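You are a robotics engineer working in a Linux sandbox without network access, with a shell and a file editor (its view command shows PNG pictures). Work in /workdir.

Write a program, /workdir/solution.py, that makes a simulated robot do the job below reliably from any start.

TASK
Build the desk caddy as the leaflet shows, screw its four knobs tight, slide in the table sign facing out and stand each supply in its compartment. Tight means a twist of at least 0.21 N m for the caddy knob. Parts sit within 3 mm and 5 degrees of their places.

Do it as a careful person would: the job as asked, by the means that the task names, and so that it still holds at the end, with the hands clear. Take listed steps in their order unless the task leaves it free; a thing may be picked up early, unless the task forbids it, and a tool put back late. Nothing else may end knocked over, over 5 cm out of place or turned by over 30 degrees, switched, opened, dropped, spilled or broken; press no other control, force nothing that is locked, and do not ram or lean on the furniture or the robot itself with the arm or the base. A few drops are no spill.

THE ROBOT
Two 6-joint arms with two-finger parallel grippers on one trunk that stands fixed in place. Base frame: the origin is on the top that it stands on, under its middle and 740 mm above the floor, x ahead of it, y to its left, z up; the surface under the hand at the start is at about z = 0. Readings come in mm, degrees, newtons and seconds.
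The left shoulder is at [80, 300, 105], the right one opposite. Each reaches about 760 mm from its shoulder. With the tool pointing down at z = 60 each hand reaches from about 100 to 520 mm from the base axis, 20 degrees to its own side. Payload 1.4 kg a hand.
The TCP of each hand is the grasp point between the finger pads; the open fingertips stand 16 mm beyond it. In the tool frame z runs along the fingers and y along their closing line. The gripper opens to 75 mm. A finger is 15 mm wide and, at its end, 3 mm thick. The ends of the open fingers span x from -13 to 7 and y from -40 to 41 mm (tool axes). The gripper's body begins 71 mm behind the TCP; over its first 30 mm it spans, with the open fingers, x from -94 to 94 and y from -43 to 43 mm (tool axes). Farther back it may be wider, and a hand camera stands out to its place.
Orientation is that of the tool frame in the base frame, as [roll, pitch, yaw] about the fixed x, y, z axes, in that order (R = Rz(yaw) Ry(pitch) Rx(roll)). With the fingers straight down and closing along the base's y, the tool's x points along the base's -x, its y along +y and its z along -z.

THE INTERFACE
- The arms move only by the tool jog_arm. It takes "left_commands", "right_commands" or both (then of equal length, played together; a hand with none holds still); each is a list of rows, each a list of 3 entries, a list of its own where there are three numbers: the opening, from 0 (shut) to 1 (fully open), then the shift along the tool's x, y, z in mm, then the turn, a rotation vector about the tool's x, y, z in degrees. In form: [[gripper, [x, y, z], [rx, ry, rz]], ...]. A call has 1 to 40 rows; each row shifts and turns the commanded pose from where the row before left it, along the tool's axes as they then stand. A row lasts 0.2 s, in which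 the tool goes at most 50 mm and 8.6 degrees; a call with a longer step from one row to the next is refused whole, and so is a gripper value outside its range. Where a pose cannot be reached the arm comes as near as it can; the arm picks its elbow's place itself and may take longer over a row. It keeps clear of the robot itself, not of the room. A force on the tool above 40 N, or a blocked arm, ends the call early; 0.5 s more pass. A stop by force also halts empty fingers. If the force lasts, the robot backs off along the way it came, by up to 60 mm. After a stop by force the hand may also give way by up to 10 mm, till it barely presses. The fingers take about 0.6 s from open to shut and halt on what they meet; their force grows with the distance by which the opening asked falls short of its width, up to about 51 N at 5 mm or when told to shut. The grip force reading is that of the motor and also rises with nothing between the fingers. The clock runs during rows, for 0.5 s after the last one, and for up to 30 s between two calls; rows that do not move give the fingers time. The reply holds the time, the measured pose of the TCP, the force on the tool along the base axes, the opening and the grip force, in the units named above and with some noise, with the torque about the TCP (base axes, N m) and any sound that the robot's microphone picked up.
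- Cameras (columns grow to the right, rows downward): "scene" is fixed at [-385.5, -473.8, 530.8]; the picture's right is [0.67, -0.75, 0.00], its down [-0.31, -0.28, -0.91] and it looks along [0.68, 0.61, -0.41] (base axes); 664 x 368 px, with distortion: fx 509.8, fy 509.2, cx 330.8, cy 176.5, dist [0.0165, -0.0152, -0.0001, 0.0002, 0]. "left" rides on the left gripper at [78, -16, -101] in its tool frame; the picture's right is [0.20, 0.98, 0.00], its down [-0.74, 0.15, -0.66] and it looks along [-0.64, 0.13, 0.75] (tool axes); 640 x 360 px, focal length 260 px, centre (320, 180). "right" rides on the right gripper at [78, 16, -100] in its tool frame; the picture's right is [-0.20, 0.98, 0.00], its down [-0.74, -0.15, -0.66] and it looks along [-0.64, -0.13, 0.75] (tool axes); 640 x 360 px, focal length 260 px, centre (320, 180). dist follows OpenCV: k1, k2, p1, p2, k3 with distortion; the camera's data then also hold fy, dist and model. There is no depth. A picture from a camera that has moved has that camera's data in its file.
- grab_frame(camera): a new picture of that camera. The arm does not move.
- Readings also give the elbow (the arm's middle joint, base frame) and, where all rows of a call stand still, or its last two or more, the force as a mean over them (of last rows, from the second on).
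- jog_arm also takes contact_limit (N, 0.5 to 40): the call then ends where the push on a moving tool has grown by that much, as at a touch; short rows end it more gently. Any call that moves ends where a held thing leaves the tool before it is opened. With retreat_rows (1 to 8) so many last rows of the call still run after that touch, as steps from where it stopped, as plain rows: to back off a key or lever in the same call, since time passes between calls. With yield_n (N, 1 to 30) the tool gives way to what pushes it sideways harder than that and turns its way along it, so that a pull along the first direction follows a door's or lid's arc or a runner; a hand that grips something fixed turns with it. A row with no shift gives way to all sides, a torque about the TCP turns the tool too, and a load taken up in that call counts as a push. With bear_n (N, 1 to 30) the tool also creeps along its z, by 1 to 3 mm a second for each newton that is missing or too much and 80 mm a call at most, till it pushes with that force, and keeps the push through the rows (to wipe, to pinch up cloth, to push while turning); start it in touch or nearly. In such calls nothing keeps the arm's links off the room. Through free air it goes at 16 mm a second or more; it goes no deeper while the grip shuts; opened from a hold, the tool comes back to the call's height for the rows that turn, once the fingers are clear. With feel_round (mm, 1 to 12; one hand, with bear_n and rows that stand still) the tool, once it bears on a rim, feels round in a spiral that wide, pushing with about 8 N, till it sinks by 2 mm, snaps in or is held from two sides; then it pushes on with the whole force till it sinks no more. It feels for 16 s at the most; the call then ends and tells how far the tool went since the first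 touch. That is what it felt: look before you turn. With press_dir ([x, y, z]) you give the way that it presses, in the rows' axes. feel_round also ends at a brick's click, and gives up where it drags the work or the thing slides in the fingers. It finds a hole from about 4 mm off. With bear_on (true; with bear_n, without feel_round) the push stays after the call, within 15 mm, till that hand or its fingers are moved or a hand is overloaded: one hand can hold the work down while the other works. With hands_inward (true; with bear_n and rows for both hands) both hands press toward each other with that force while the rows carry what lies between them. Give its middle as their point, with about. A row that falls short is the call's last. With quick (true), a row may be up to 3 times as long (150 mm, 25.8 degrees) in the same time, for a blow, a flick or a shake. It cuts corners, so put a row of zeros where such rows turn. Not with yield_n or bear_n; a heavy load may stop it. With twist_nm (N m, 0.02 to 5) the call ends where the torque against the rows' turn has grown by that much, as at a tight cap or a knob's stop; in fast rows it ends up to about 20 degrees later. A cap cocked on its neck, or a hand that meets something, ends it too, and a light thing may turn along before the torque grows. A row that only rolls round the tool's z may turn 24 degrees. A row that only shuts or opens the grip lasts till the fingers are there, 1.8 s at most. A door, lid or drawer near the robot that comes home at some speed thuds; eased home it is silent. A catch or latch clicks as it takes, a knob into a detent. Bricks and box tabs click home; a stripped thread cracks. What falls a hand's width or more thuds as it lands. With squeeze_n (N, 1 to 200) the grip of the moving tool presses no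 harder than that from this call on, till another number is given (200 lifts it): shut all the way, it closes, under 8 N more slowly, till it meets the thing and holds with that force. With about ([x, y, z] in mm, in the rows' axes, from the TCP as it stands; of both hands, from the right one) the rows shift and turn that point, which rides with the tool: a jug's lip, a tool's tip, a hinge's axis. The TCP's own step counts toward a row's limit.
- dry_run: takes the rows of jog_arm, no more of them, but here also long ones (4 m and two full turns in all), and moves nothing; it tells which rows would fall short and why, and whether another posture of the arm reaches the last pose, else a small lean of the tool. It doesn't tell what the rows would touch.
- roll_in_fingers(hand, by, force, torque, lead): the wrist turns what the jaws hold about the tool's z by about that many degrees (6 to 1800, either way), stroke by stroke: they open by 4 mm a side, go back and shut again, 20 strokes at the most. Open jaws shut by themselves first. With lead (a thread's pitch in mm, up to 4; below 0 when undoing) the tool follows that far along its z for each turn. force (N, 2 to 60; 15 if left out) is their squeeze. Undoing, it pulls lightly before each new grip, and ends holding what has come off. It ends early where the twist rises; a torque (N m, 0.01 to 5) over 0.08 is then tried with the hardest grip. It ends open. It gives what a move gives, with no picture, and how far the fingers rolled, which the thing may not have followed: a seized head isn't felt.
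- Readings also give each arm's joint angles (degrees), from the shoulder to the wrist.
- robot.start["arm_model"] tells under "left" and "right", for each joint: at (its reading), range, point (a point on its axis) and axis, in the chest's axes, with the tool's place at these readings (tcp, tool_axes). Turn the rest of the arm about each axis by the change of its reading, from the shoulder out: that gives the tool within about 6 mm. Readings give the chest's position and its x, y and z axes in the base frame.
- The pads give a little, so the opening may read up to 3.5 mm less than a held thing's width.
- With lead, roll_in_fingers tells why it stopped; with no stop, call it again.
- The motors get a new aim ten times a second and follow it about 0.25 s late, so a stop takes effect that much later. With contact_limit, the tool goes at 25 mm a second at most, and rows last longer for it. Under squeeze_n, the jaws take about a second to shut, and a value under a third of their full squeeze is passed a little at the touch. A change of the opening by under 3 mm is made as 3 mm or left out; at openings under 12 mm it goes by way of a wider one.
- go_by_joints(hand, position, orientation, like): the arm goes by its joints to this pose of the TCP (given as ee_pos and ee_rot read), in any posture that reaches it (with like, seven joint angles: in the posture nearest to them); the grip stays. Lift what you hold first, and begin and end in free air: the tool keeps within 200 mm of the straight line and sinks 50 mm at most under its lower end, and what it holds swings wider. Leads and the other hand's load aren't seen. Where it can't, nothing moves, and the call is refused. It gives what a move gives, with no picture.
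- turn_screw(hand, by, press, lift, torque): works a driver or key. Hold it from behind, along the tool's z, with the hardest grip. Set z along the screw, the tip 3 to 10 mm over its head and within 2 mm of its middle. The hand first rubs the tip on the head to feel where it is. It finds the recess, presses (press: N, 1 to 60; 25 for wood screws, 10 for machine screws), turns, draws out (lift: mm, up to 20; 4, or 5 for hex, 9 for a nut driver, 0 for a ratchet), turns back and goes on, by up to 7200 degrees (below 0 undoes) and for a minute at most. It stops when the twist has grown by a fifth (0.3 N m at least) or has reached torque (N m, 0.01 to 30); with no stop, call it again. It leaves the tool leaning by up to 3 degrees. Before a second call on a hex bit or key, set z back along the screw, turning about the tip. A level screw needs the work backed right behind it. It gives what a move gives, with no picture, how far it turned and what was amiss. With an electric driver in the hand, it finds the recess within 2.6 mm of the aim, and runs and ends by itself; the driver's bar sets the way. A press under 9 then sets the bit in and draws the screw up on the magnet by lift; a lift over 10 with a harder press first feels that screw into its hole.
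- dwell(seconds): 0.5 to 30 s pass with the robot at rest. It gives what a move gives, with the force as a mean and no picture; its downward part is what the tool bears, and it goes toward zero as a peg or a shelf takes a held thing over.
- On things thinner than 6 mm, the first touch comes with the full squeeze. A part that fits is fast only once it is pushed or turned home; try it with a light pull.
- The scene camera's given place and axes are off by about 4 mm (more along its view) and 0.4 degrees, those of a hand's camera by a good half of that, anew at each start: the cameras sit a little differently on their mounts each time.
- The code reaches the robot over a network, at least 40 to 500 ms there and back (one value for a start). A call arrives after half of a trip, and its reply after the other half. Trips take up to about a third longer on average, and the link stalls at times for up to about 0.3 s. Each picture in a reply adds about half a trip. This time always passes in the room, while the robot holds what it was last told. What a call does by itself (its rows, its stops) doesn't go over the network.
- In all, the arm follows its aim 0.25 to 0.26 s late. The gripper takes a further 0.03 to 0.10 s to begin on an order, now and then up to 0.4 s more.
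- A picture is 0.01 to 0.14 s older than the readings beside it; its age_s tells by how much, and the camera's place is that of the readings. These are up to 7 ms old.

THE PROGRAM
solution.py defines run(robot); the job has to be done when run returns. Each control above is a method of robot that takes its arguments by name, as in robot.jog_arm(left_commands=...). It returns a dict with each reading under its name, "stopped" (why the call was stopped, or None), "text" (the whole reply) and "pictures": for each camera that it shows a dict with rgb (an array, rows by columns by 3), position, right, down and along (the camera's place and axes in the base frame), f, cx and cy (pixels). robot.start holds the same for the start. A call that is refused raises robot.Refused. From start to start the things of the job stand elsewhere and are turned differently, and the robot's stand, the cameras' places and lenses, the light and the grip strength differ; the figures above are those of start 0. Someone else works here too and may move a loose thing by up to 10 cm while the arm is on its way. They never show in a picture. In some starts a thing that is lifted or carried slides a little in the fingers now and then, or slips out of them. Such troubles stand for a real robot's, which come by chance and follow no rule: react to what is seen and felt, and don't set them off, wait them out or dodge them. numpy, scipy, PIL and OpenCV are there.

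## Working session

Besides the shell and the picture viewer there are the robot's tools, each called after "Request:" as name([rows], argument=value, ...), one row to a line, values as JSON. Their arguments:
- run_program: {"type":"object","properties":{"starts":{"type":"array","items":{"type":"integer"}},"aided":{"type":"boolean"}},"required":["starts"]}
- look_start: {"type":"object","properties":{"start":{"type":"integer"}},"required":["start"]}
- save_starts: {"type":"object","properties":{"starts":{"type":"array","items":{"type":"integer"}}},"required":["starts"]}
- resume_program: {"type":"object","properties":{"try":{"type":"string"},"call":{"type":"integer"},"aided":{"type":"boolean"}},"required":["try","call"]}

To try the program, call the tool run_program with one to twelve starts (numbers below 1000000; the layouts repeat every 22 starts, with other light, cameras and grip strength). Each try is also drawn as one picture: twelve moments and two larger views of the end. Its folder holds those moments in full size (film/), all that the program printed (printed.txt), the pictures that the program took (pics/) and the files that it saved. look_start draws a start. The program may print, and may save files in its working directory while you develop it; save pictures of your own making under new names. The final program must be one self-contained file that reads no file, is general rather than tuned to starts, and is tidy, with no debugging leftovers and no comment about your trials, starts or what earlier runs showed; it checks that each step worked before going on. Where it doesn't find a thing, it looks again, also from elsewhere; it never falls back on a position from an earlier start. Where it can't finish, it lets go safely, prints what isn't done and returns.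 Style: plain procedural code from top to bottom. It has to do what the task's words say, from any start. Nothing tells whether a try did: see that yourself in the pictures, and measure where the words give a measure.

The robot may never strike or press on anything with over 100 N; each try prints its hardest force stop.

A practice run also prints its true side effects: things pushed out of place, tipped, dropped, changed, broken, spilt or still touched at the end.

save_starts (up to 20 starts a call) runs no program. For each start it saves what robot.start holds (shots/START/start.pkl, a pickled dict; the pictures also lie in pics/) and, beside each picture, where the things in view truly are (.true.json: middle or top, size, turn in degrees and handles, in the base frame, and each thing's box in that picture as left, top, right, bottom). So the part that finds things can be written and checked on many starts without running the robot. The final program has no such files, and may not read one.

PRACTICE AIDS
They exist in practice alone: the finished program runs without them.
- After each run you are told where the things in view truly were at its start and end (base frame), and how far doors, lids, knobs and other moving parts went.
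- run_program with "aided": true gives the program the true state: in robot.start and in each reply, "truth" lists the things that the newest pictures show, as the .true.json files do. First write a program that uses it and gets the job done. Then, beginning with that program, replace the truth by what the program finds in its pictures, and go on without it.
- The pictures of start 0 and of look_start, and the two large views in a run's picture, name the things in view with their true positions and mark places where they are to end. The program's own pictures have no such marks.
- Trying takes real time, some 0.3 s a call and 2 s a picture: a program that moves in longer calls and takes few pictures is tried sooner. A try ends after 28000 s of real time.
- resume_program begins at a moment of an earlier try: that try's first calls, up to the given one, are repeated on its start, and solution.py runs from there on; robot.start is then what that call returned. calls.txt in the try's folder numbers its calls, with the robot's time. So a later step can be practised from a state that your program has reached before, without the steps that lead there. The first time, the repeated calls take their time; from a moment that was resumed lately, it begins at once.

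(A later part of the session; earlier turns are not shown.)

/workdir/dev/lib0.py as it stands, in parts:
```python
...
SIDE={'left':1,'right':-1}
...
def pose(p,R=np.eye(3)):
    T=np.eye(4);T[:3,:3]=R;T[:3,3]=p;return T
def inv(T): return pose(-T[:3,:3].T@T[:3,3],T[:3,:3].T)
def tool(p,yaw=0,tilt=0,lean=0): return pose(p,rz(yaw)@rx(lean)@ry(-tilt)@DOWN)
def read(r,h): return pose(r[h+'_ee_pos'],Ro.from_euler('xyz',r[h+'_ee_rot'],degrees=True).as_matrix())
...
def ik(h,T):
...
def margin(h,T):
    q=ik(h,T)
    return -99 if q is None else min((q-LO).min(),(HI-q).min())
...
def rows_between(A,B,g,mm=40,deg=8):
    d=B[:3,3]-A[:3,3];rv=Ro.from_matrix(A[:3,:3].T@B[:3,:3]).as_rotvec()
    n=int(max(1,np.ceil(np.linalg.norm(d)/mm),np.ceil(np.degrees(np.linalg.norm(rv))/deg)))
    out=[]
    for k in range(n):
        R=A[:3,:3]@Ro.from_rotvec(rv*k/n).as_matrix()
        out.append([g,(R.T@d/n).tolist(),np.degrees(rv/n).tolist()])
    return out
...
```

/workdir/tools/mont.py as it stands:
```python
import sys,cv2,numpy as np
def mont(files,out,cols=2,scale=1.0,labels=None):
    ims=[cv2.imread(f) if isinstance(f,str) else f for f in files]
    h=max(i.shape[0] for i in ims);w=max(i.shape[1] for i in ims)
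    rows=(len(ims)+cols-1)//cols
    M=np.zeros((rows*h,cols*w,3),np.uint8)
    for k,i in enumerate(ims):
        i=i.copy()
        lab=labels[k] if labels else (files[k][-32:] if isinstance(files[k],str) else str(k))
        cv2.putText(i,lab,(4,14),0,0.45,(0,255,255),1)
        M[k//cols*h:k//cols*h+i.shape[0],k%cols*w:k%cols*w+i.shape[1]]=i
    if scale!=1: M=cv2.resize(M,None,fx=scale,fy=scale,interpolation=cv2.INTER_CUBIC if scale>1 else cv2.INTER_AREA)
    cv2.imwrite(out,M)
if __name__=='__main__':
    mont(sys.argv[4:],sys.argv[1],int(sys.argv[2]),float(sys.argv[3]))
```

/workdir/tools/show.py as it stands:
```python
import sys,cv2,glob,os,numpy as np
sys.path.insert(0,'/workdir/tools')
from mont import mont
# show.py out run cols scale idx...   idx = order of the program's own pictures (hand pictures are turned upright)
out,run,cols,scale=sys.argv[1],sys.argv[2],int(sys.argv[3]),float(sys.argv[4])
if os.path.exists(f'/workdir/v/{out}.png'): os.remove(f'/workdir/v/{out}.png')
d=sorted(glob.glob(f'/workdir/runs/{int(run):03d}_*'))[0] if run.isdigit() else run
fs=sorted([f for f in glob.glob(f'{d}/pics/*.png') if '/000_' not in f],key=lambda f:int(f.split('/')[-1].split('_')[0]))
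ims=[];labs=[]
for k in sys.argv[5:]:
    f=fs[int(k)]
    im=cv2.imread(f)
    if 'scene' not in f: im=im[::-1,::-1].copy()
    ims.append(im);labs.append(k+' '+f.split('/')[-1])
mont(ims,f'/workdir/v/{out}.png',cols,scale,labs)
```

View /workdir/v/a.png

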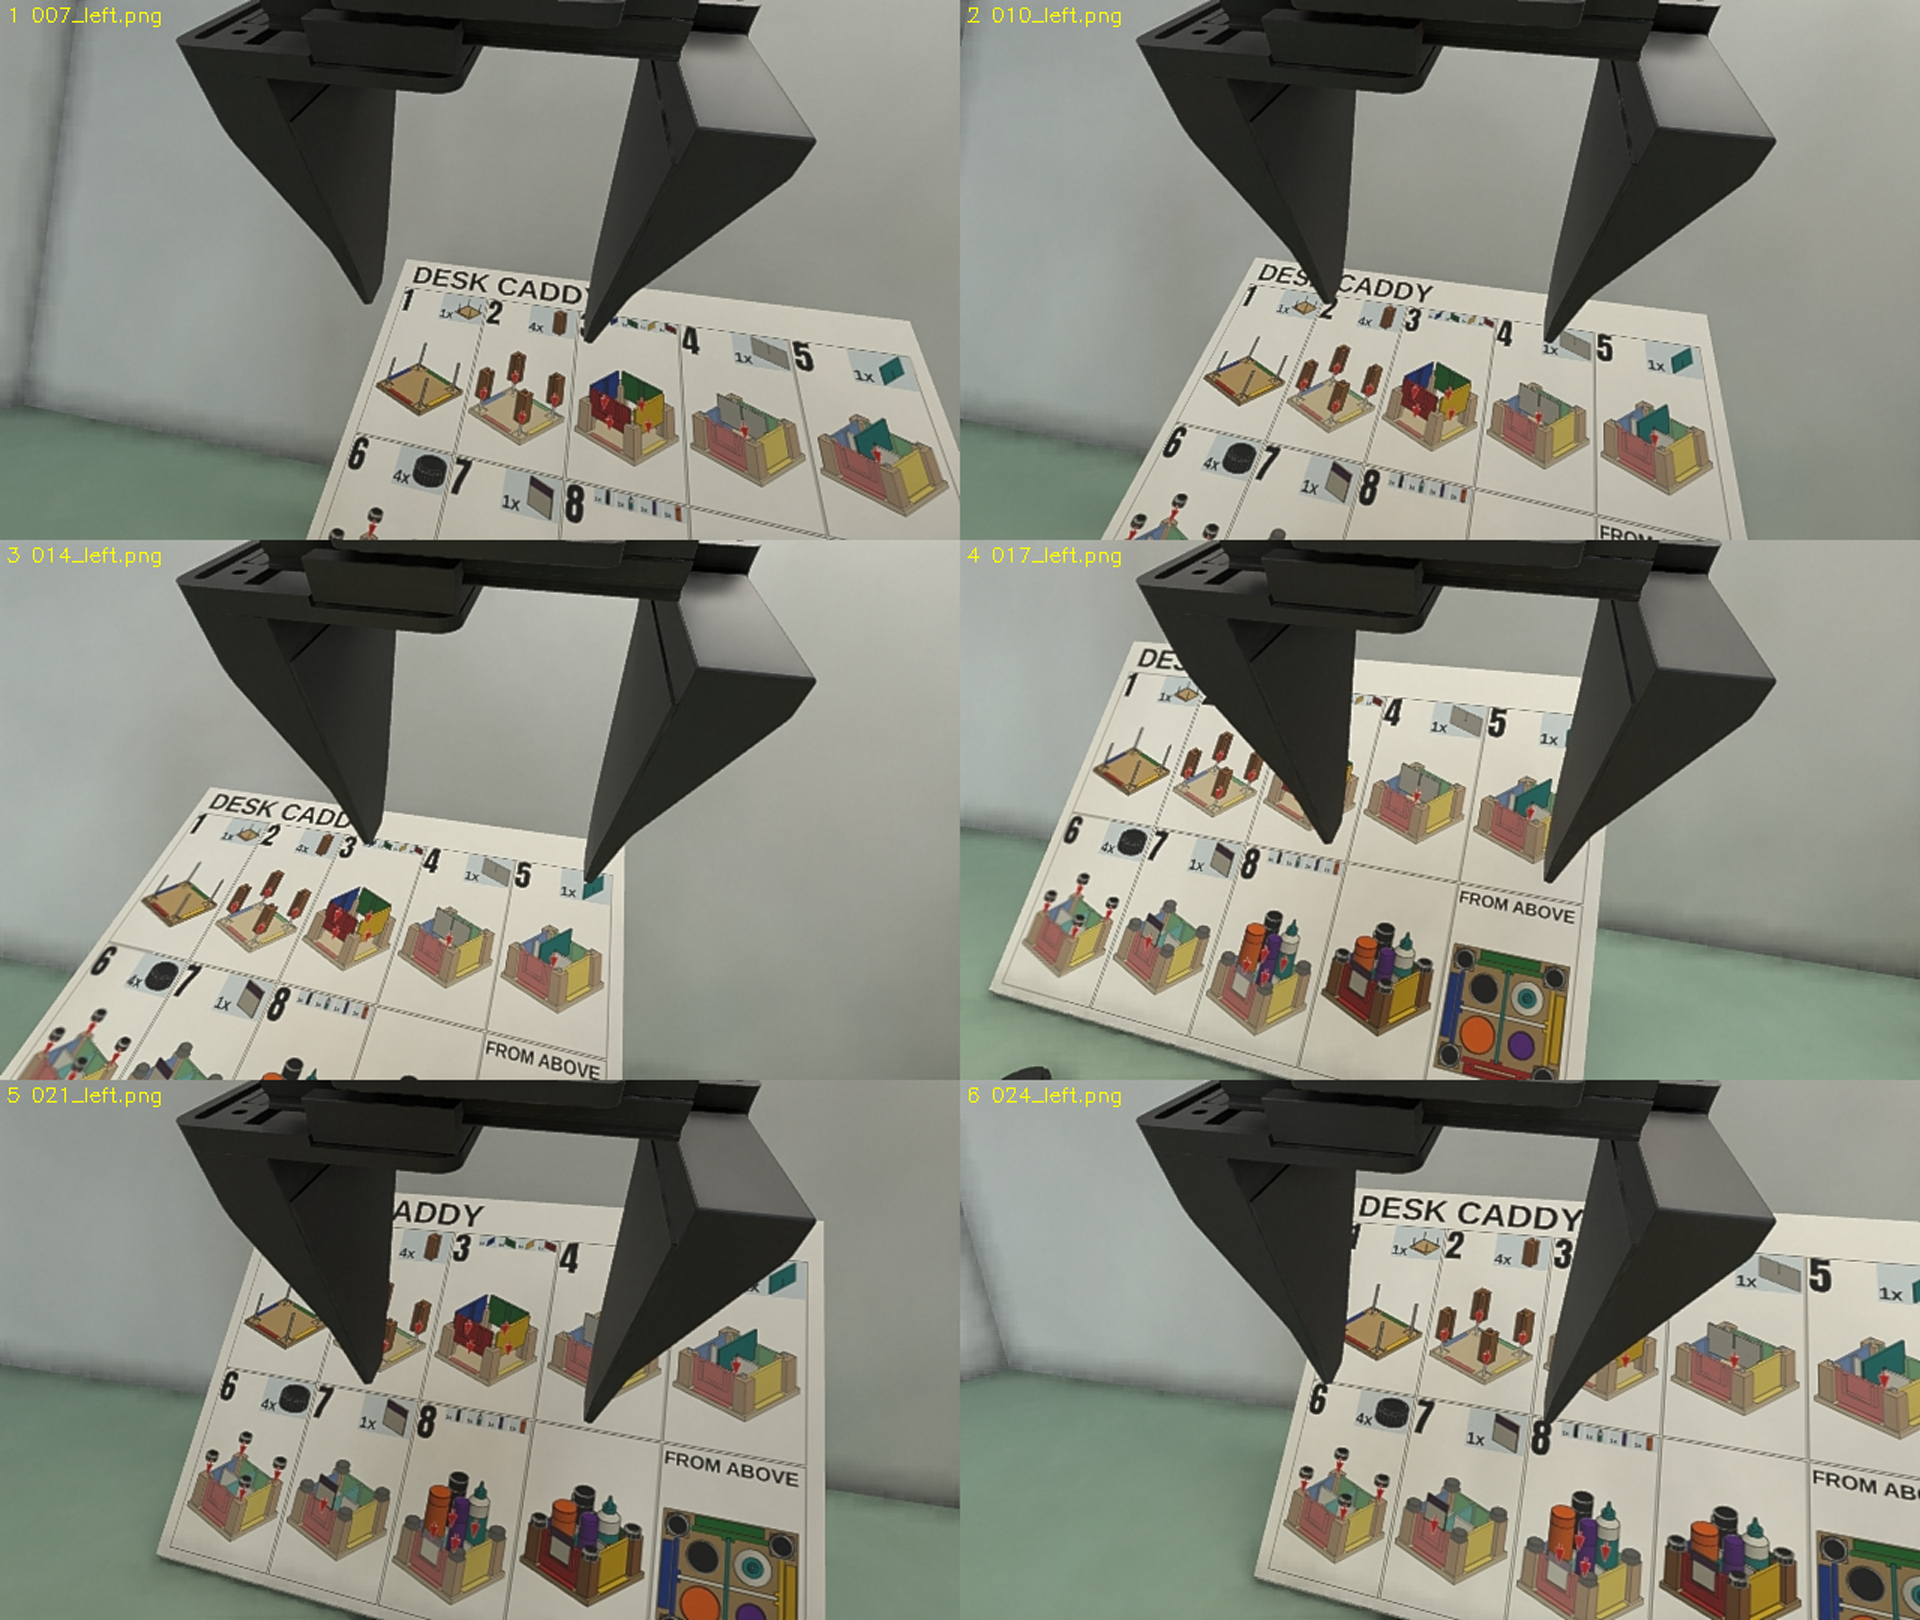

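```bash
cd /workdir; python3 tools/show.py a 5 2 1.5 7 8 10 11 12 14
```

```text
(no output)
```

View /workdir/v/a.png

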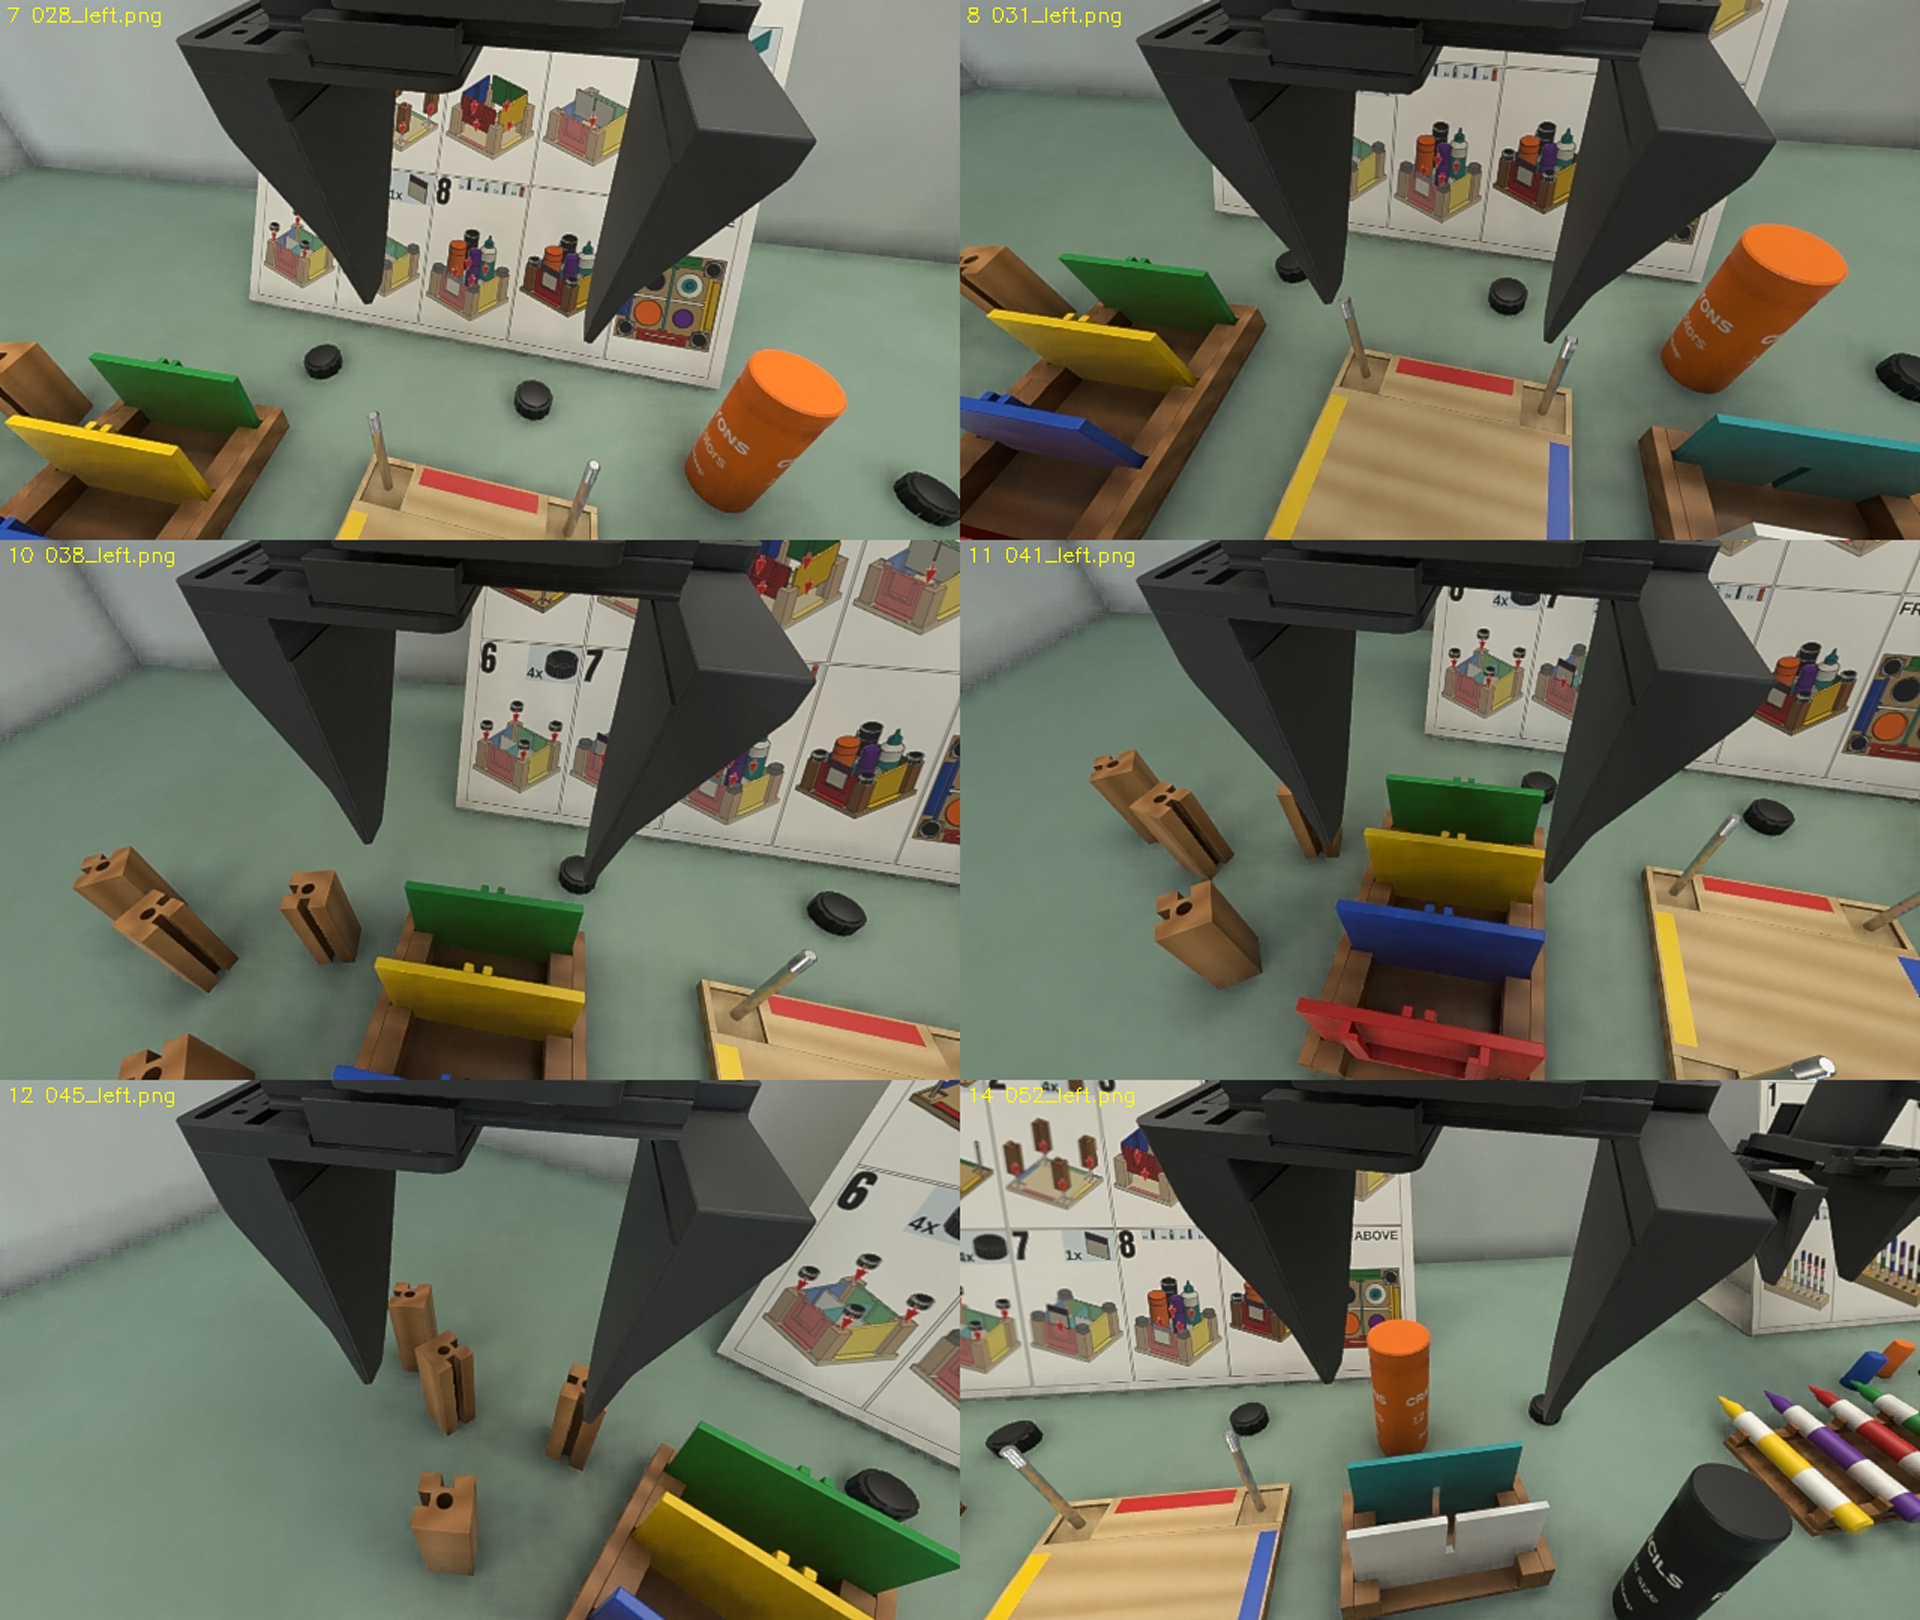

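```bash
cd /workdir; cat >> dev/lib0.py <<'E'
class Dev:
    def __init__(s,robot):
        s.robot=robot;s.r=robot.start;s.cmd={h:read(robot.start,h) for h in SIDE};s.g={h:robot.start[h+'_gripper_width']/75 for h in SIDE};s.log=[];s.t0=time.time()
    def go(s,h,P,g=None,mm=40,deg=8,still=0,**k):
        if g is not None: s.g[h]=g
        assert margin(h,P)>0,(P,ik(h,P))
        rows=rows_between(s.cmd[h],P,min(1,s.g[h]),mm,deg)+[[min(1,s.g[h]),[0,0,0],[0,0,0]]]*still
        for i in range(0,len(rows),40):
            s.r=s.robot.jog_arm(**{h+'_commands':rows[i:i+40]},**k)
        s.cmd[h]=P
        if s.r['stopped']: print('STOP',s.r['stopped'])
        s.log.append(('go',h,P,{a:b for a,b in s.r.items() if a!='pictures'}))
        return s.r
    def pic(s,h):
        p=s.robot.grab_frame(camera=h)['pictures'][h]
        s.log.append(('pic',h,p,{a:b for a,b in s.r.items() if a!='pictures'}))
        return p
    def save(s):
        pickle.dump(s.log,open('log.pkl','wb'));print('real time',time.time()-s.t0)
def aim(p,yaw,tilt,at):
    """tool pose that puts the world point p at the tool point at"""
    T=tool([0,0,0],yaw,tilt);T[:3,3]=np.array(p)-T[:3,:3]@at;return T
E
cat > dev/e2.py <<'E'
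def run(robot):
    d=Dev(robot);h='left'
    d.go(h,tool([330,300,170],0,10))
    for P in POSES:
        up=d.cmd[h].copy()
        if up[2,3]<140: up[2,3]=140;d.go(h,up)
        if P[2,3]<140: up=P.copy();up[2,3]=140;d.go(h,up)
        d.go(h,P,still=2);d.pic(h)
    d.save()
POSES=[tool([280,215,170],0,0),tool([260,215,130],0,0),tool([330,215,110],0,0),tool([290,190,110],-45,-10),tool([263,170,130],-90,0),tool([263,250,130],70,0),tool([240,215,120],0,-10),tool([310,250,100],20,0),
 tool([215,405,100],0,0),tool([240,405,100],0,-10),tool([300,405,100],0,-10),tool([203,430,100],90,0),tool([250,430,100],90,0),tool([294,380,100],-80,0),tool([320,430,100],110,0),
 tool([255,560,90],50,-5),tool([265,530,90],0,0),tool([330,540,90],90,0),tool([300,610,90],80,0),
 tool([260,300,160],0,5),tool([215,45,100],0,0),tool([290,45,100],0,0),tool([255,20,100],-90,0),tool([295,20,100],-90,0),tool([190,25,100],-90,0)]
E
cat dev/lib0.py dev/e2.py > solution.py; python3 - <<'E'
exec(open('solution.py').read())
for P in POSES:
    U=P.copy();U[2,3]=max(140,U[2,3]);print(P[:3,3],round(margin('left',P)),round(margin('left',U)))
for s in range(22):
    st=pickle.load(open(f'shots/{s}/start.pkl','rb'))
    o=[]
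    for h in SIDE:
        p=st['pictures'][h];C=inv(read(st,h))@pose(p['position'],np.array([p['right'],p['down'],p['along']]).T)
        o+=[p['f'],p['cx'],p['cy'],p.get('dist'),C[:3,3],C[:3,2]*100]
    if s<5:print(s,*o)
E
```

```text
[280. 215. 170.] 2 2
[260. 215. 130.] 11 9
[330. 215. 110.] 15 8
[290. 190. 110.] 7 0
[263. 170. 130.] 11 9
[263. 250. 130.] 10 8
[240. 215. 120.] 7 2
[310. 250. 100.] 18 9
[215. 405. 100.] 17 8
[240. 405. 100.] 11 2
[300. 405. 100.] 9 0
[203. 430. 100.] 17 8
[250. 430. 100.] 18 9
[294. 380. 100.] 18 9
[320. 430. 100.] 18 9
[255. 560.  90.] 10 -1
[265. 530.  90.] 19 7
[330. 540.  90.] 14 2
[300. 610.  90.] 8 -5
[260. 300. 160.] 8 8
[215.  45. 100.] 17 8
[290.  45. 100.] 14 4
[255.  20. 100.] 13 4
[295.  20. 100.] 11 1
[190.  25. 100.] 16 7
0 260.0 320.0 180.0 None [  78.29  -15.36 -101.3 ] [-64.31  13.28  75.43] 260.0 320.0 180.0 None [ 78.19  16.17 -99.95] [-64.35 -13.44  75.37]
1 260.0 320.0 180.0 None [  77.35  -16.48 -101.32] [-64.36  13.24  75.38] 260.0 320.0 180.0 None [  78.25   16.26 -100.17] [-64.37 -13.36  75.36]
2 260.0 320.0 180.0 None [  77.37  -16.48 -101.66] [-64.3   13.25  75.44] 260.0 320.0 180.0 None [  78.27   16.31 -100.25] [-64.32 -13.38  75.39]
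3 260.0 320.0 180.0 None [  77.23  -15.98 -101.29] [-64.34  13.24  75.4 ] 260.0 320.0 180.0 None [ 78.12  16.27 -99.97] [-64.39 -13.4   75.33]
4 260.0 320.0 180.0 None [  78.98  -16.12 -101.77] [-64.17  13.19  75.56] 260.0 320.0 180.0 None [  77.81   16.24 -100.29] [-64.16 -13.39  75.52]
```

```bash
cd /workdir; sed -i 's/up\[2,3\]<140: up\[2,3\]=140/up[2,3]<125: up[2,3]=125/; s/P\[2,3\]<140: up=P.copy();up\[2,3\]=140/P[2,3]<125: up=P.copy();up[2,3]=125/; s/tool(\[295,20,100\]/tool([285,20,105]/; s/tool(\[300,610,90\],80,0)/tool([300,610,95],80,5)/' dev/e2.py; cat dev/lib0.py dev/e2.py > solution.py
```

```text
(no output)
```

Request:
run_program(starts=[0])

```text
start 0: the program ran to its end; ended at 93 s after 90 calls; force stops 0; side effects: none; picture: runs/006_start0/film.png
truly, at the start (base frame, mm): caddy base middle [263.0, 215.0, 40.0], turned 87.0 degrees; corner post middle [325.0, 504.0, 33.0], turned 103.0 degrees; yellow caddy wall middle [294.0, 405.0, 36.0], turned -90.0 degrees; green caddy wall middle [338.0, 405.0, 36.0], turned -90.0 degrees; blue caddy wall middle [250.0, 405.0, 36.0], turned -90.0 degrees; lower divider middle [255.0, 45.0, 35.0], turned -90.0 degrees; upper divider middle [295.0, 45.0, 35.0], turned -90.0 degrees; table sign middle [190.0, 45.0, 30.0], turned -90.0 degrees; crayon tube middle [364.0, 60.0, 51.0], turned 76.0 degrees; glue stick middle [125.0, -156.0, 55.0], turned -11.0 degrees; glue bottle middle [73.0, 125.0, 65.0], turned -99.0 degrees; pencil tube middle [219.0, -61.0, 56.0], turned 62.0 degrees; caddy knob middle [404.0, 351.0, 7.0], turned 82.0 degrees; caddy knob middle [400.0, 182.0, 7.0], turned 50.0 degrees; caddy knob middle [140.0, -47.0, 7.0], turned 47.0 degrees; caddy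 knob middle [373.0, -66.0, 7.0], turned 137.0 degrees
truly, at the end (base frame, mm): caddy base middle [263.0, 215.0, 40.0], turned 87.0 degrees; corner post middle [234.0, 522.0, 33.0], turned 33.0 degrees; corner post middle [325.0, 504.0, 33.0], turned 103.0 degrees; red caddy wall middle [203.0, 405.0, 36.0], turned -90.0 degrees; yellow caddy wall middle [294.0, 405.0, 36.0], turned -90.0 degrees; green caddy wall middle [338.0, 405.0, 36.0], turned -90.0 degrees; blue caddy wall middle [250.0, 405.0, 36.0], turned -90.0 degrees; lower divider middle [255.0, 45.0, 35.0], turned -90.0 degrees; upper divider middle [295.0, 45.0, 35.0], turned -90.0 degrees; table sign middle [190.0, 45.0, 30.0], turned -90.0 degrees; crayon tube middle [364.0, 60.0, 51.0], turned 76.0 degrees; glue stick middle [125.0, -156.0, 55.0], turned -11.0 degrees; glue bottle middle [73.0, 125.0, 65.0], turned -99.0 degrees; pencil tube middle [219.0, -61.0, 56.0], turned 62.0 degrees; caddy knob middle [404.0, 351.0, 7.0], turned 82.0 degrees; caddy knob middle [400.0, 182.0, 7.0], turned 50.0 degrees
real time 53.0094039440155
```

```bash
cd /workdir; ls runs/006_start0; cat runs/006_start0/printed.txt; python3 tools/show.py a 6 3 1 0 1 2 3 4 5 6 7 8 9 10 11
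```

```text
calls.txt
film
film.png
log.pkl
pics
printed.txt
solution.py
real time 53.0094039440155
```

View /workdir/v/a.png

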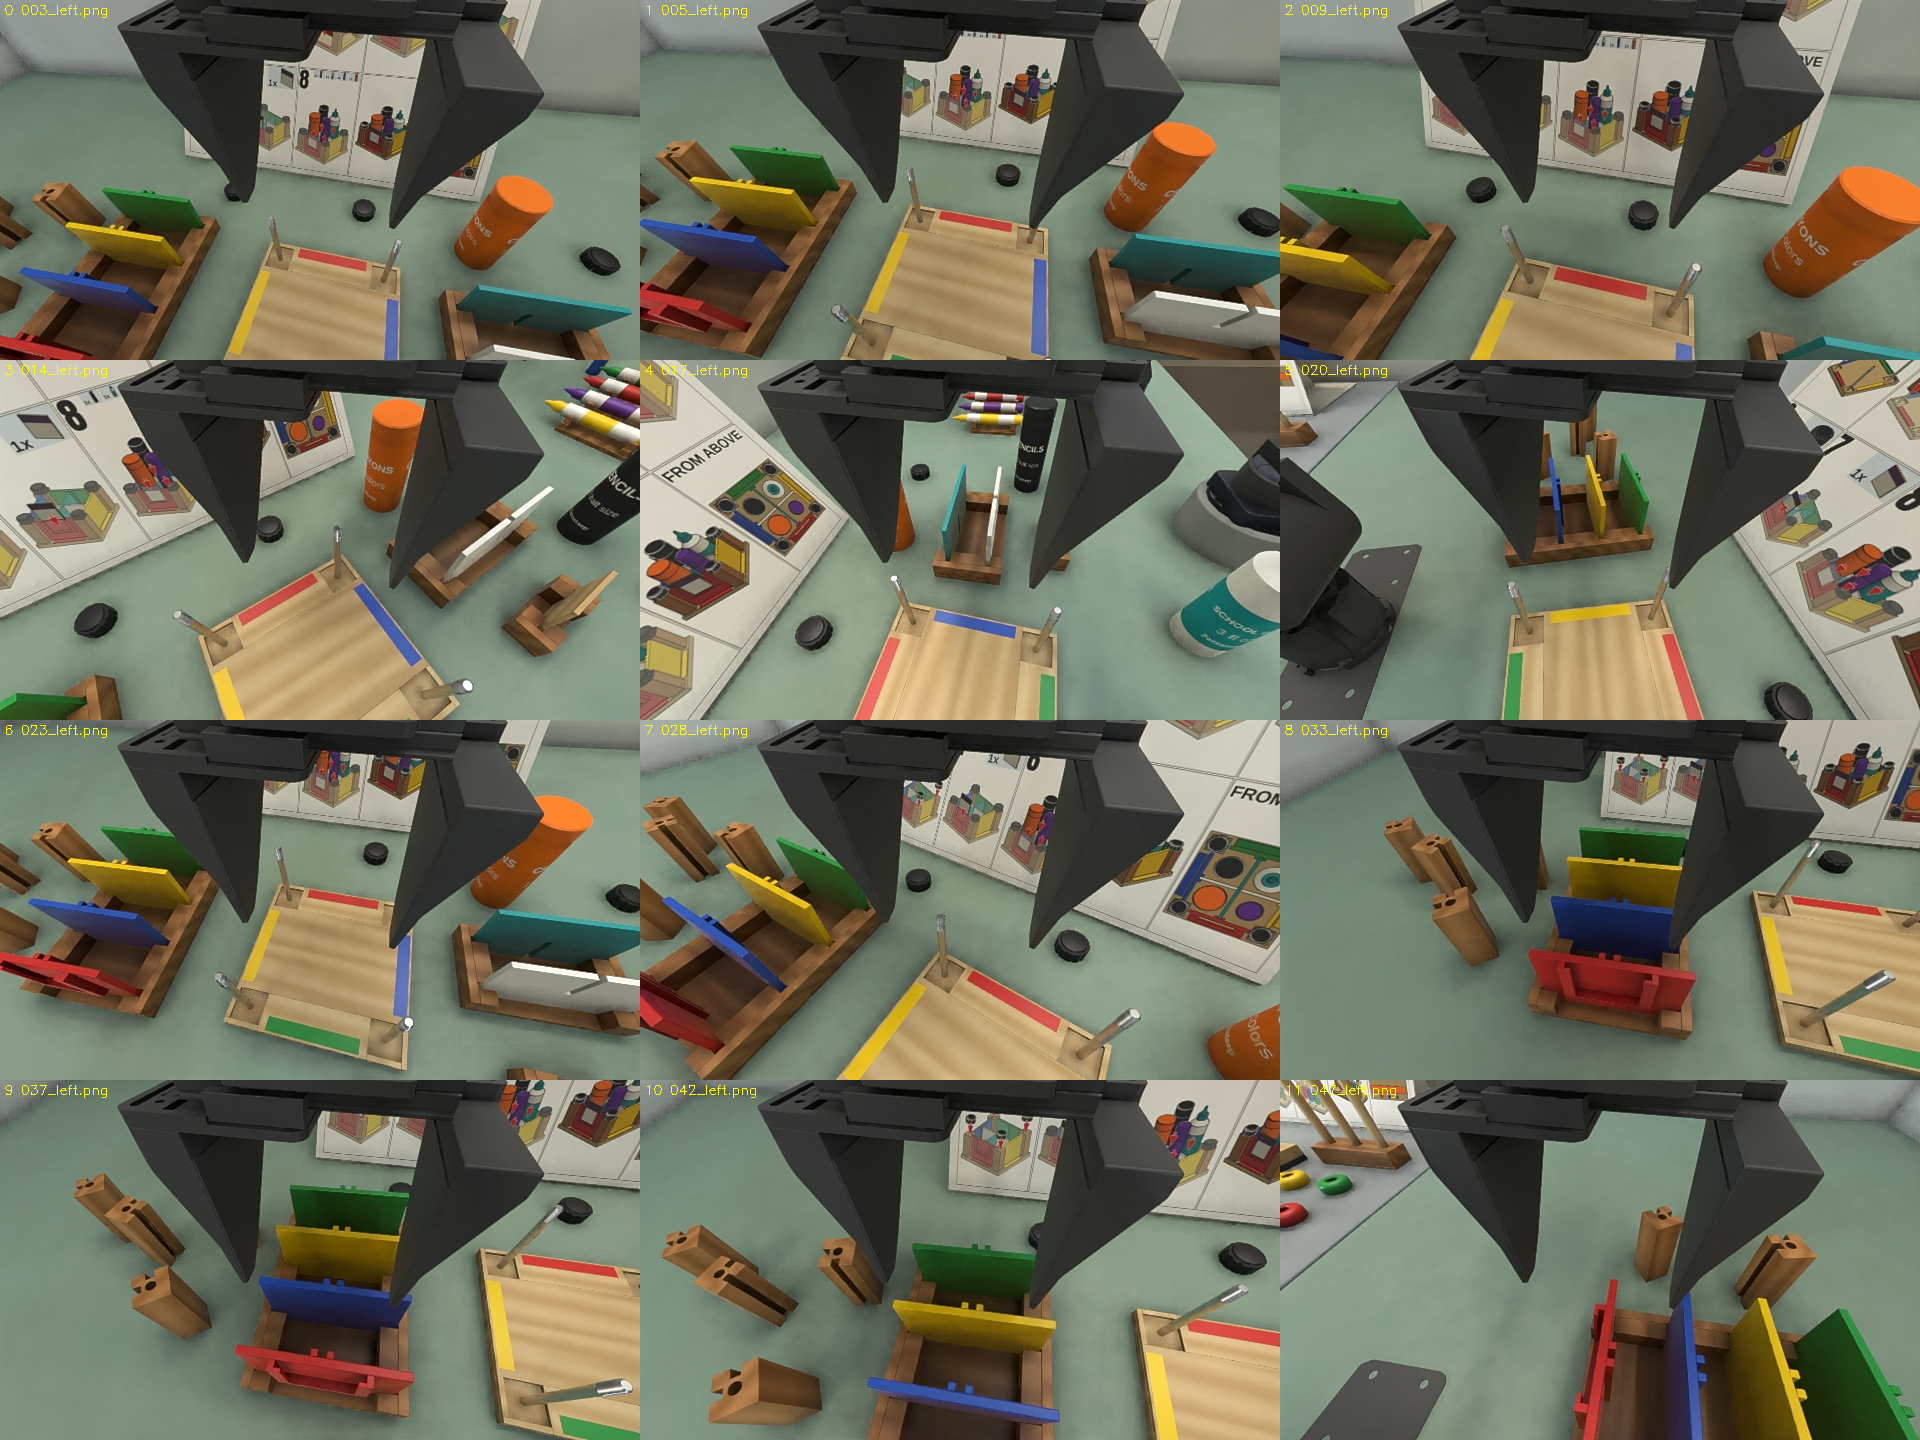

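```bash
cd /workdir; python3 tools/show.py b 6 3 0.8 12 13 14 15 16 17 20 21 22 23 24 18; cat > tools/crop.py <<'E'
import sys,cv2,glob,os,numpy as np
sys.path.insert(0,'/workdir/tools')
from mont import mont
# crop.py out run cols size  idx,cx,cy,half ...  (upright coordinates)
out,run,cols,size=sys.argv[1],sys.argv[2],int(sys.argv[3]),int(sys.argv[4])
if os.path.exists(f'/workdir/v/{out}.png'): os.remove(f'/workdir/v/{out}.png')
d=sorted(glob.glob(f'/workdir/runs/{int(run):03d}_*'))[0] if run.isdigit() else run
fs=sorted([f for f in glob.glob(f'{d}/pics/*.png') if '/000_' not in f],key=lambda f:int(f.split('/')[-1].split('_')[0]))
ims=[]
for a in sys.argv[5:]:
    k,x,y,r=map(int,a.split(','))
    im=cv2.imread(fs[k])
    if 'scene' not in fs[k]: im=im[::-1,::-1].copy()
    s=size/2/r
    im=cv2.warpAffine(im,np.array([[s,0,size/2-s*x],[0,s,size/2-s*y]]),(size,size),flags=cv2.INTER_CUBIC)
    ims.append((255*(im/255.)**0.75).astype(np.uint8))
mont(ims,f'/workdir/v/{out}.png',cols,1,sys.argv[5:])
E
python3 tools/crop.py a 6 3 500 3,435,325,40 9,545,315,55 10,115,310,60 8,330,265,85 11,340,290,70 3,560,255,60
```

```text
(no output)
```

View /workdir/v/a.png

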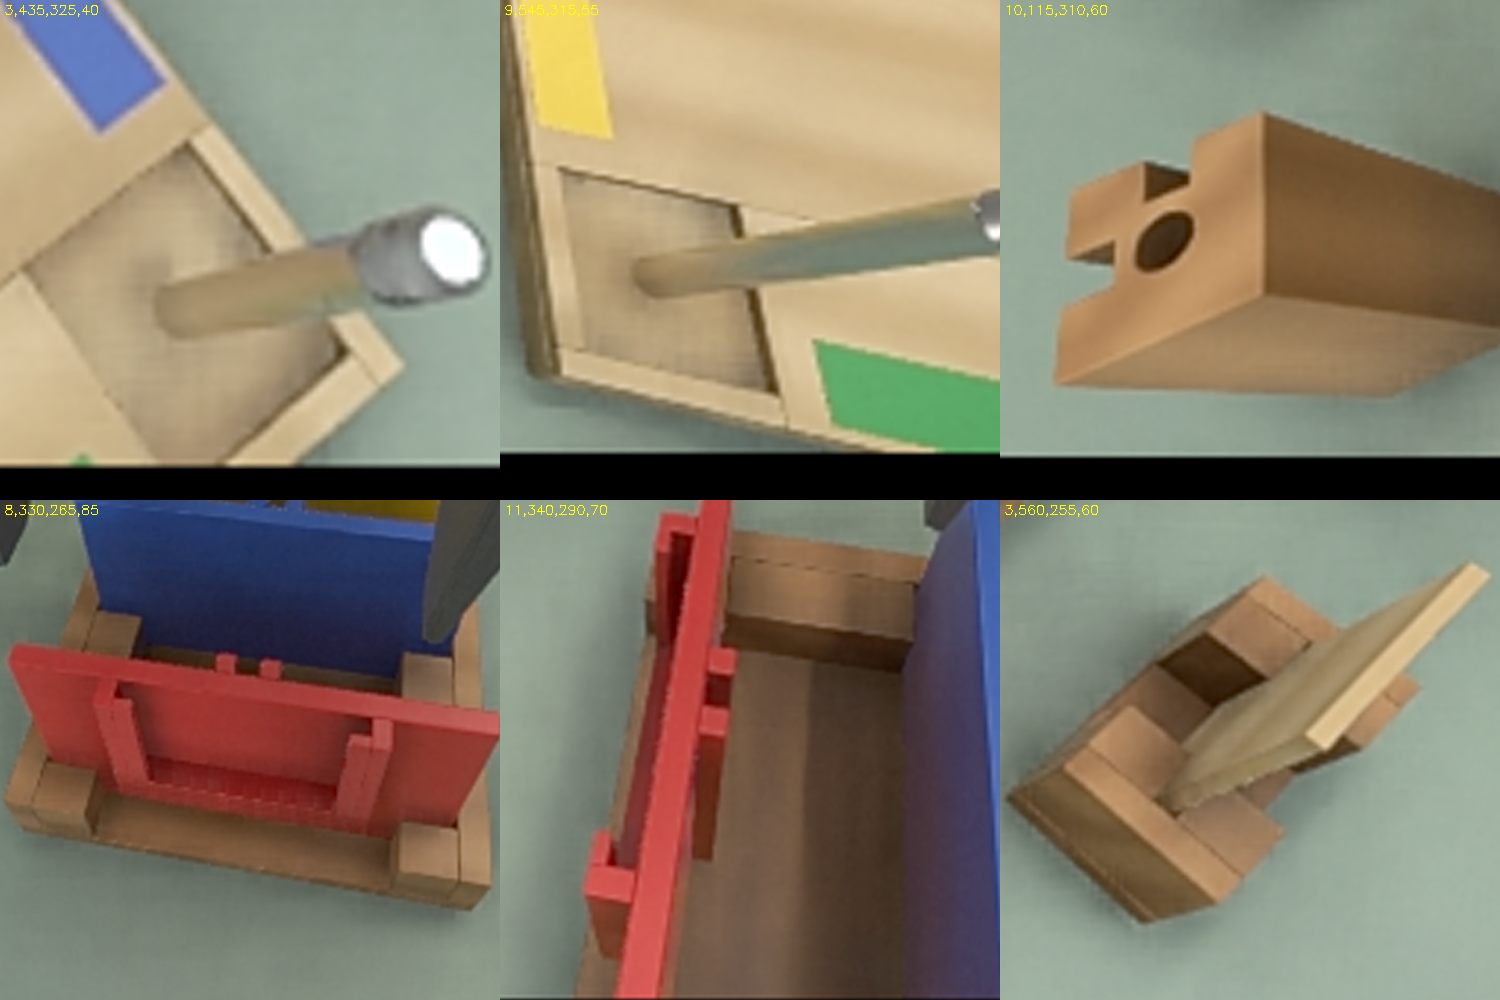

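View /workdir/v/b.png

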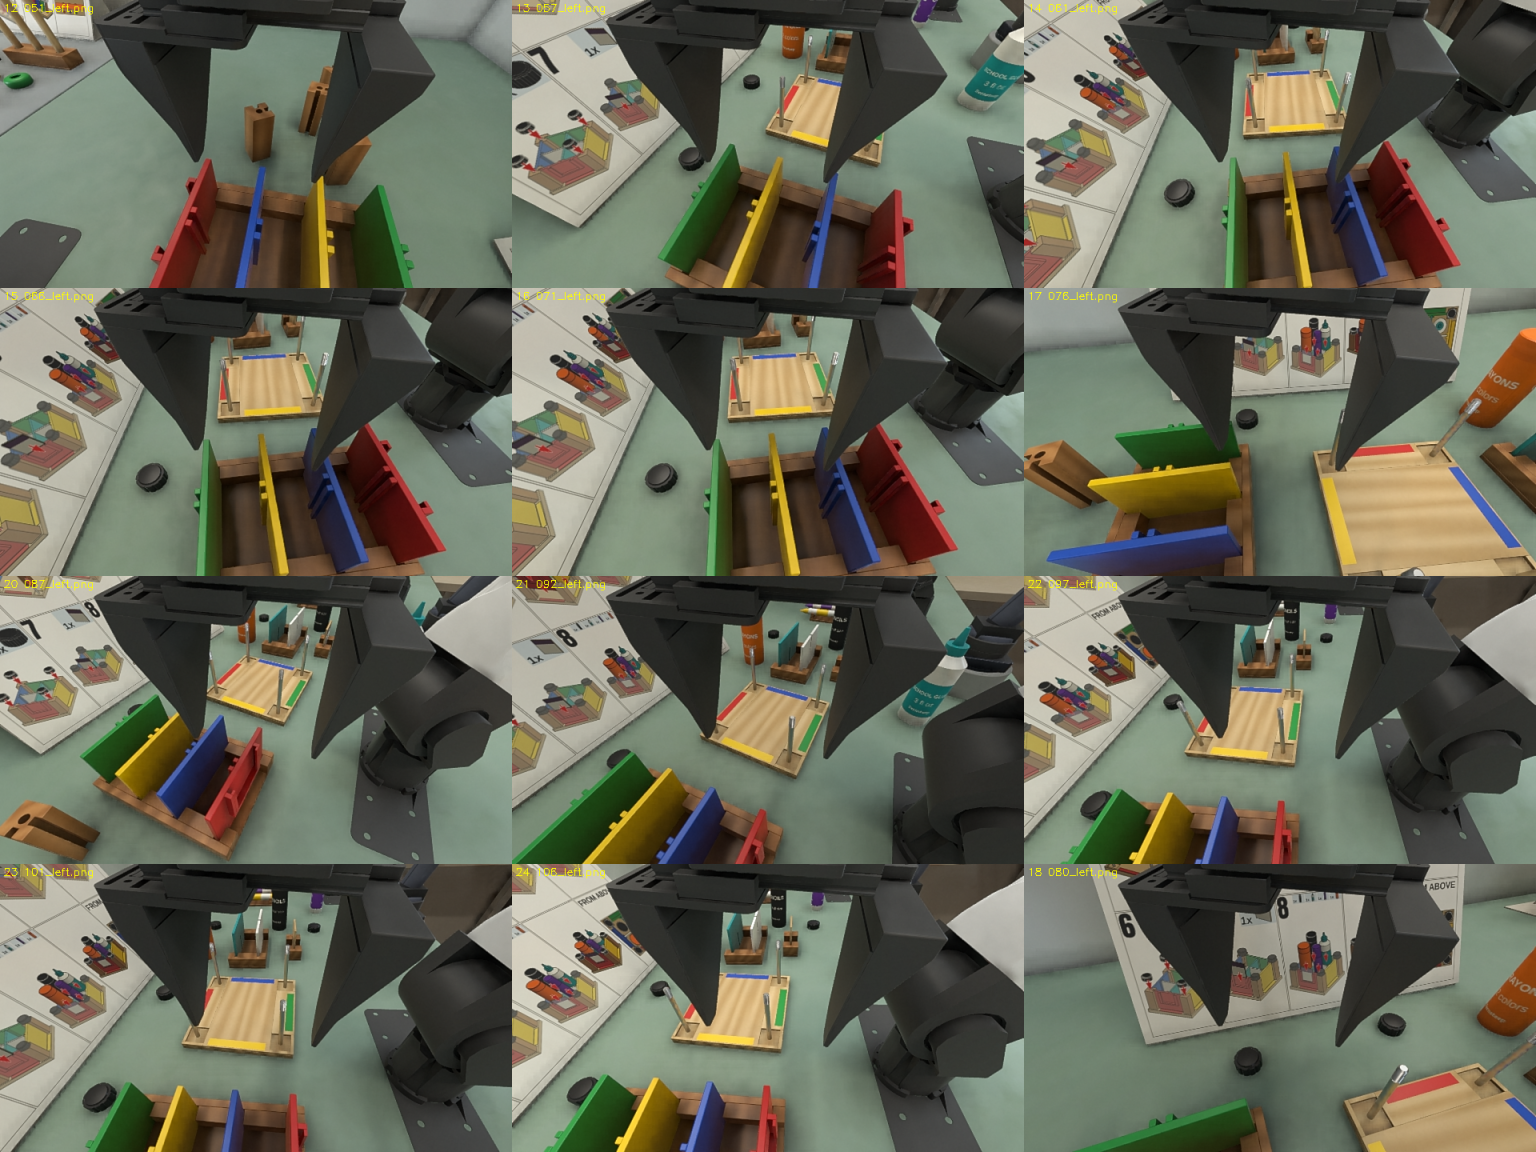

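```bash
cd /workdir; python3 - <<'E'
import pickle,numpy as np,cv2
np.set_printoptions(precision=2,suppress=True,linewidth=170)
for s in list(range(0,24,2)):
    st=pickle.load(open(f'shots/{s}/start.pkl','rb'));o=[]
    for c,p in st['pictures'].items():
        im=p['rgb'].astype(float);L=np.log(im+4)
        a=L[...,0]-L[...,1];b=L[...,2]-L[...,1]
        m=(a<-0.08)&(a>-0.45)&(b<-0.02)&(b>-0.35)&(im[...,1]>70)
        g=im[...,1];n=np.median(np.abs(g-cv2.blur(g,(5,5)))[m])*1.48
        o+=[c[0],np.median(im[m],0),np.array([np.median(a[m]),np.median(b[m])]),round(n,1)]
    print(s,*o)
log=pickle.load(open('runs/006_start0/log.pkl','rb'))
P=[l[2]['rgb'][::-1,::-1] for l in log if l[0]=='pic']
for n,k,x,y in [('table',3,120,330),('red stripe',3,277,237),('blue stripe',3,388,265),('yel stripe',3,224,335),('green stripe',6,312,314),('base',3,310,290),('pocket',3,410,335),('post top',10,100,318),('post dark',10,140,298),('post side',10,130,330),('red wall',8,395,275),('blue wall',8,330,200),('yellow wall',8,340,158),('green wall',8,350,120),('rack',8,330,300),('rack2',11,350,300),('teal',6,560,215),('white',6,520,262),('orange',6,560,100),('orange2',3,385,80),('finger',3,230,110),('finger2',3,490,70),('knob',3,97,260),('leaflet',3,90,230),('sign',3,595,235),('glue',4,590,260),('glue w',4,610,215)]:
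    v=P[k][y-1:y+2,x-1:x+2].reshape(-1,3).mean(0);L=np.log(v+4);print(n,v,np.array([L[0]-L[1],L[2]-L[1]]))
E
```

```text
0 s [121. 138. 118.] [-0.12 -0.15] 1.2 r [115. 133. 113.] [-0.14 -0.15] 1.7 l [110. 128. 110.] [-0.14 -0.15] 0.8
2 s [135. 148. 126.] [-0.09 -0.16] 1.4 r [134. 153. 135.] [-0.13 -0.12] 2.5 l [121. 136. 112.] [-0.1  -0.18] 0.9
4 s [137. 158. 142.] [-0.14 -0.11] 1.8 r [122. 141. 125.] [-0.14 -0.11] 1.2 l [102. 123. 109.] [-0.18 -0.11] 0.7
6 s [139. 158. 146.] [-0.12 -0.08] 1.7 r [125. 143. 130.] [-0.13 -0.08] 1.7 l [130. 151. 137.] [-0.14 -0.1 ] 1.7
8 s [125. 144. 127.] [-0.13 -0.12] 2.7 r [108. 131. 120.] [-0.19 -0.08] 1.0 l [115. 132. 116.] [-0.13 -0.13] 1.0
10 s [123. 139. 120.] [-0.12 -0.14] 2.2 r [145. 159. 133.] [-0.09 -0.17] 2.1 l [102. 114.  94.] [-0.11 -0.18] 2.2
12 s [135. 159. 147.] [-0.15 -0.07] 1.6 r [137. 159. 144.] [-0.15 -0.09] 2.5 l [110. 127. 117.] [-0.13 -0.08] 2.5
14 s [120. 143. 135.] [-0.16 -0.05] 1.7 r [115. 136. 127.] [-0.16 -0.07] 0.9 l [137. 156. 142.] [-0.12 -0.09] 2.2
16 s [125. 142. 125.] [-0.12 -0.13] 0.9 r [127. 140. 122.] [-0.09 -0.13] 1.0 l [100. 118. 105.] [-0.16 -0.12] 0.8
18 s [156. 181. 166.] [-0.15 -0.09] 1.4 r [146. 176. 165.] [-0.19 -0.06] 1.8 l [174. 195. 171.] [-0.11 -0.12] 1.0
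20 s [145. 167. 146.] [-0.14 -0.13] 1.1 r [133. 149. 127.] [-0.11 -0.16] 1.2 l [121. 136. 112.] [-0.11 -0.18] 1.5
22 s [127. 153. 136.] [-0.17 -0.11] 2.1 r [131. 147. 127.] [-0.11 -0.14] 1.0 l [106. 128. 113.] [-0.18 -0.12] 1.8
table [ 98.56 110.67  95.56] [-0.11 -0.14]
red stripe [202.33  78.11  72.22] [ 0.92 -0.07]
blue stripe [ 70.33  94.22 170.89] [-0.28  0.58]
yel stripe [244.56 204.44  64.56] [ 0.18 -1.11]
green stripe [ 51.   127.67  63.89] [-0.87 -0.66]
base [195.67 169.22 122.22] [ 0.14 -0.32]
pocket [173.89 151.33 110.56] [ 0.14 -0.3 ]
post top [179.11 127.78  76.78] [ 0.33 -0.49]
post dark [89.11 58.89 29.22] [ 0.39 -0.64]
post side [131.44  99.33  62.89] [ 0.27 -0.43]
red wall [118.    35.22  26.  ] [ 1.13 -0.27]
blue wall [18.44 30.22 69.  ] [-0.42  0.76]
yellow wall [83.   64.    3.22] [ 0.25 -2.24]
green wall [24.   49.89  9.56] [-0.65 -1.38]
rack [99.   64.89 40.78] [ 0.4  -0.43]
rack2 [88.56 62.   43.44] [ 0.34 -0.33]
teal [35.22 71.67 67.11] [-0.66 -0.06]
white [146.89 146.78 131.22] [ 0.   -0.11]
orange [254.89 134.44  45.89] [ 0.63 -1.02]
orange2 [120.56  55.67  13.56] [ 0.74 -1.22]
finger [36.33 35.44 30.56] [ 0.02 -0.13]
finger2 [75.   74.89 71.78] [ 0.   -0.04]
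knob [69.22 68.22 64.33] [ 0.01 -0.06]
leaflet [127.56 145.67 123.11] [-0.13 -0.16]
sign [204.56 171.33 119.11] [ 0.17 -0.35]
glue [ 82.67 120.33 109.78] [-0.36 -0.09]
glue w [166.89 165.33 146.33] [ 0.01 -0.12]
```

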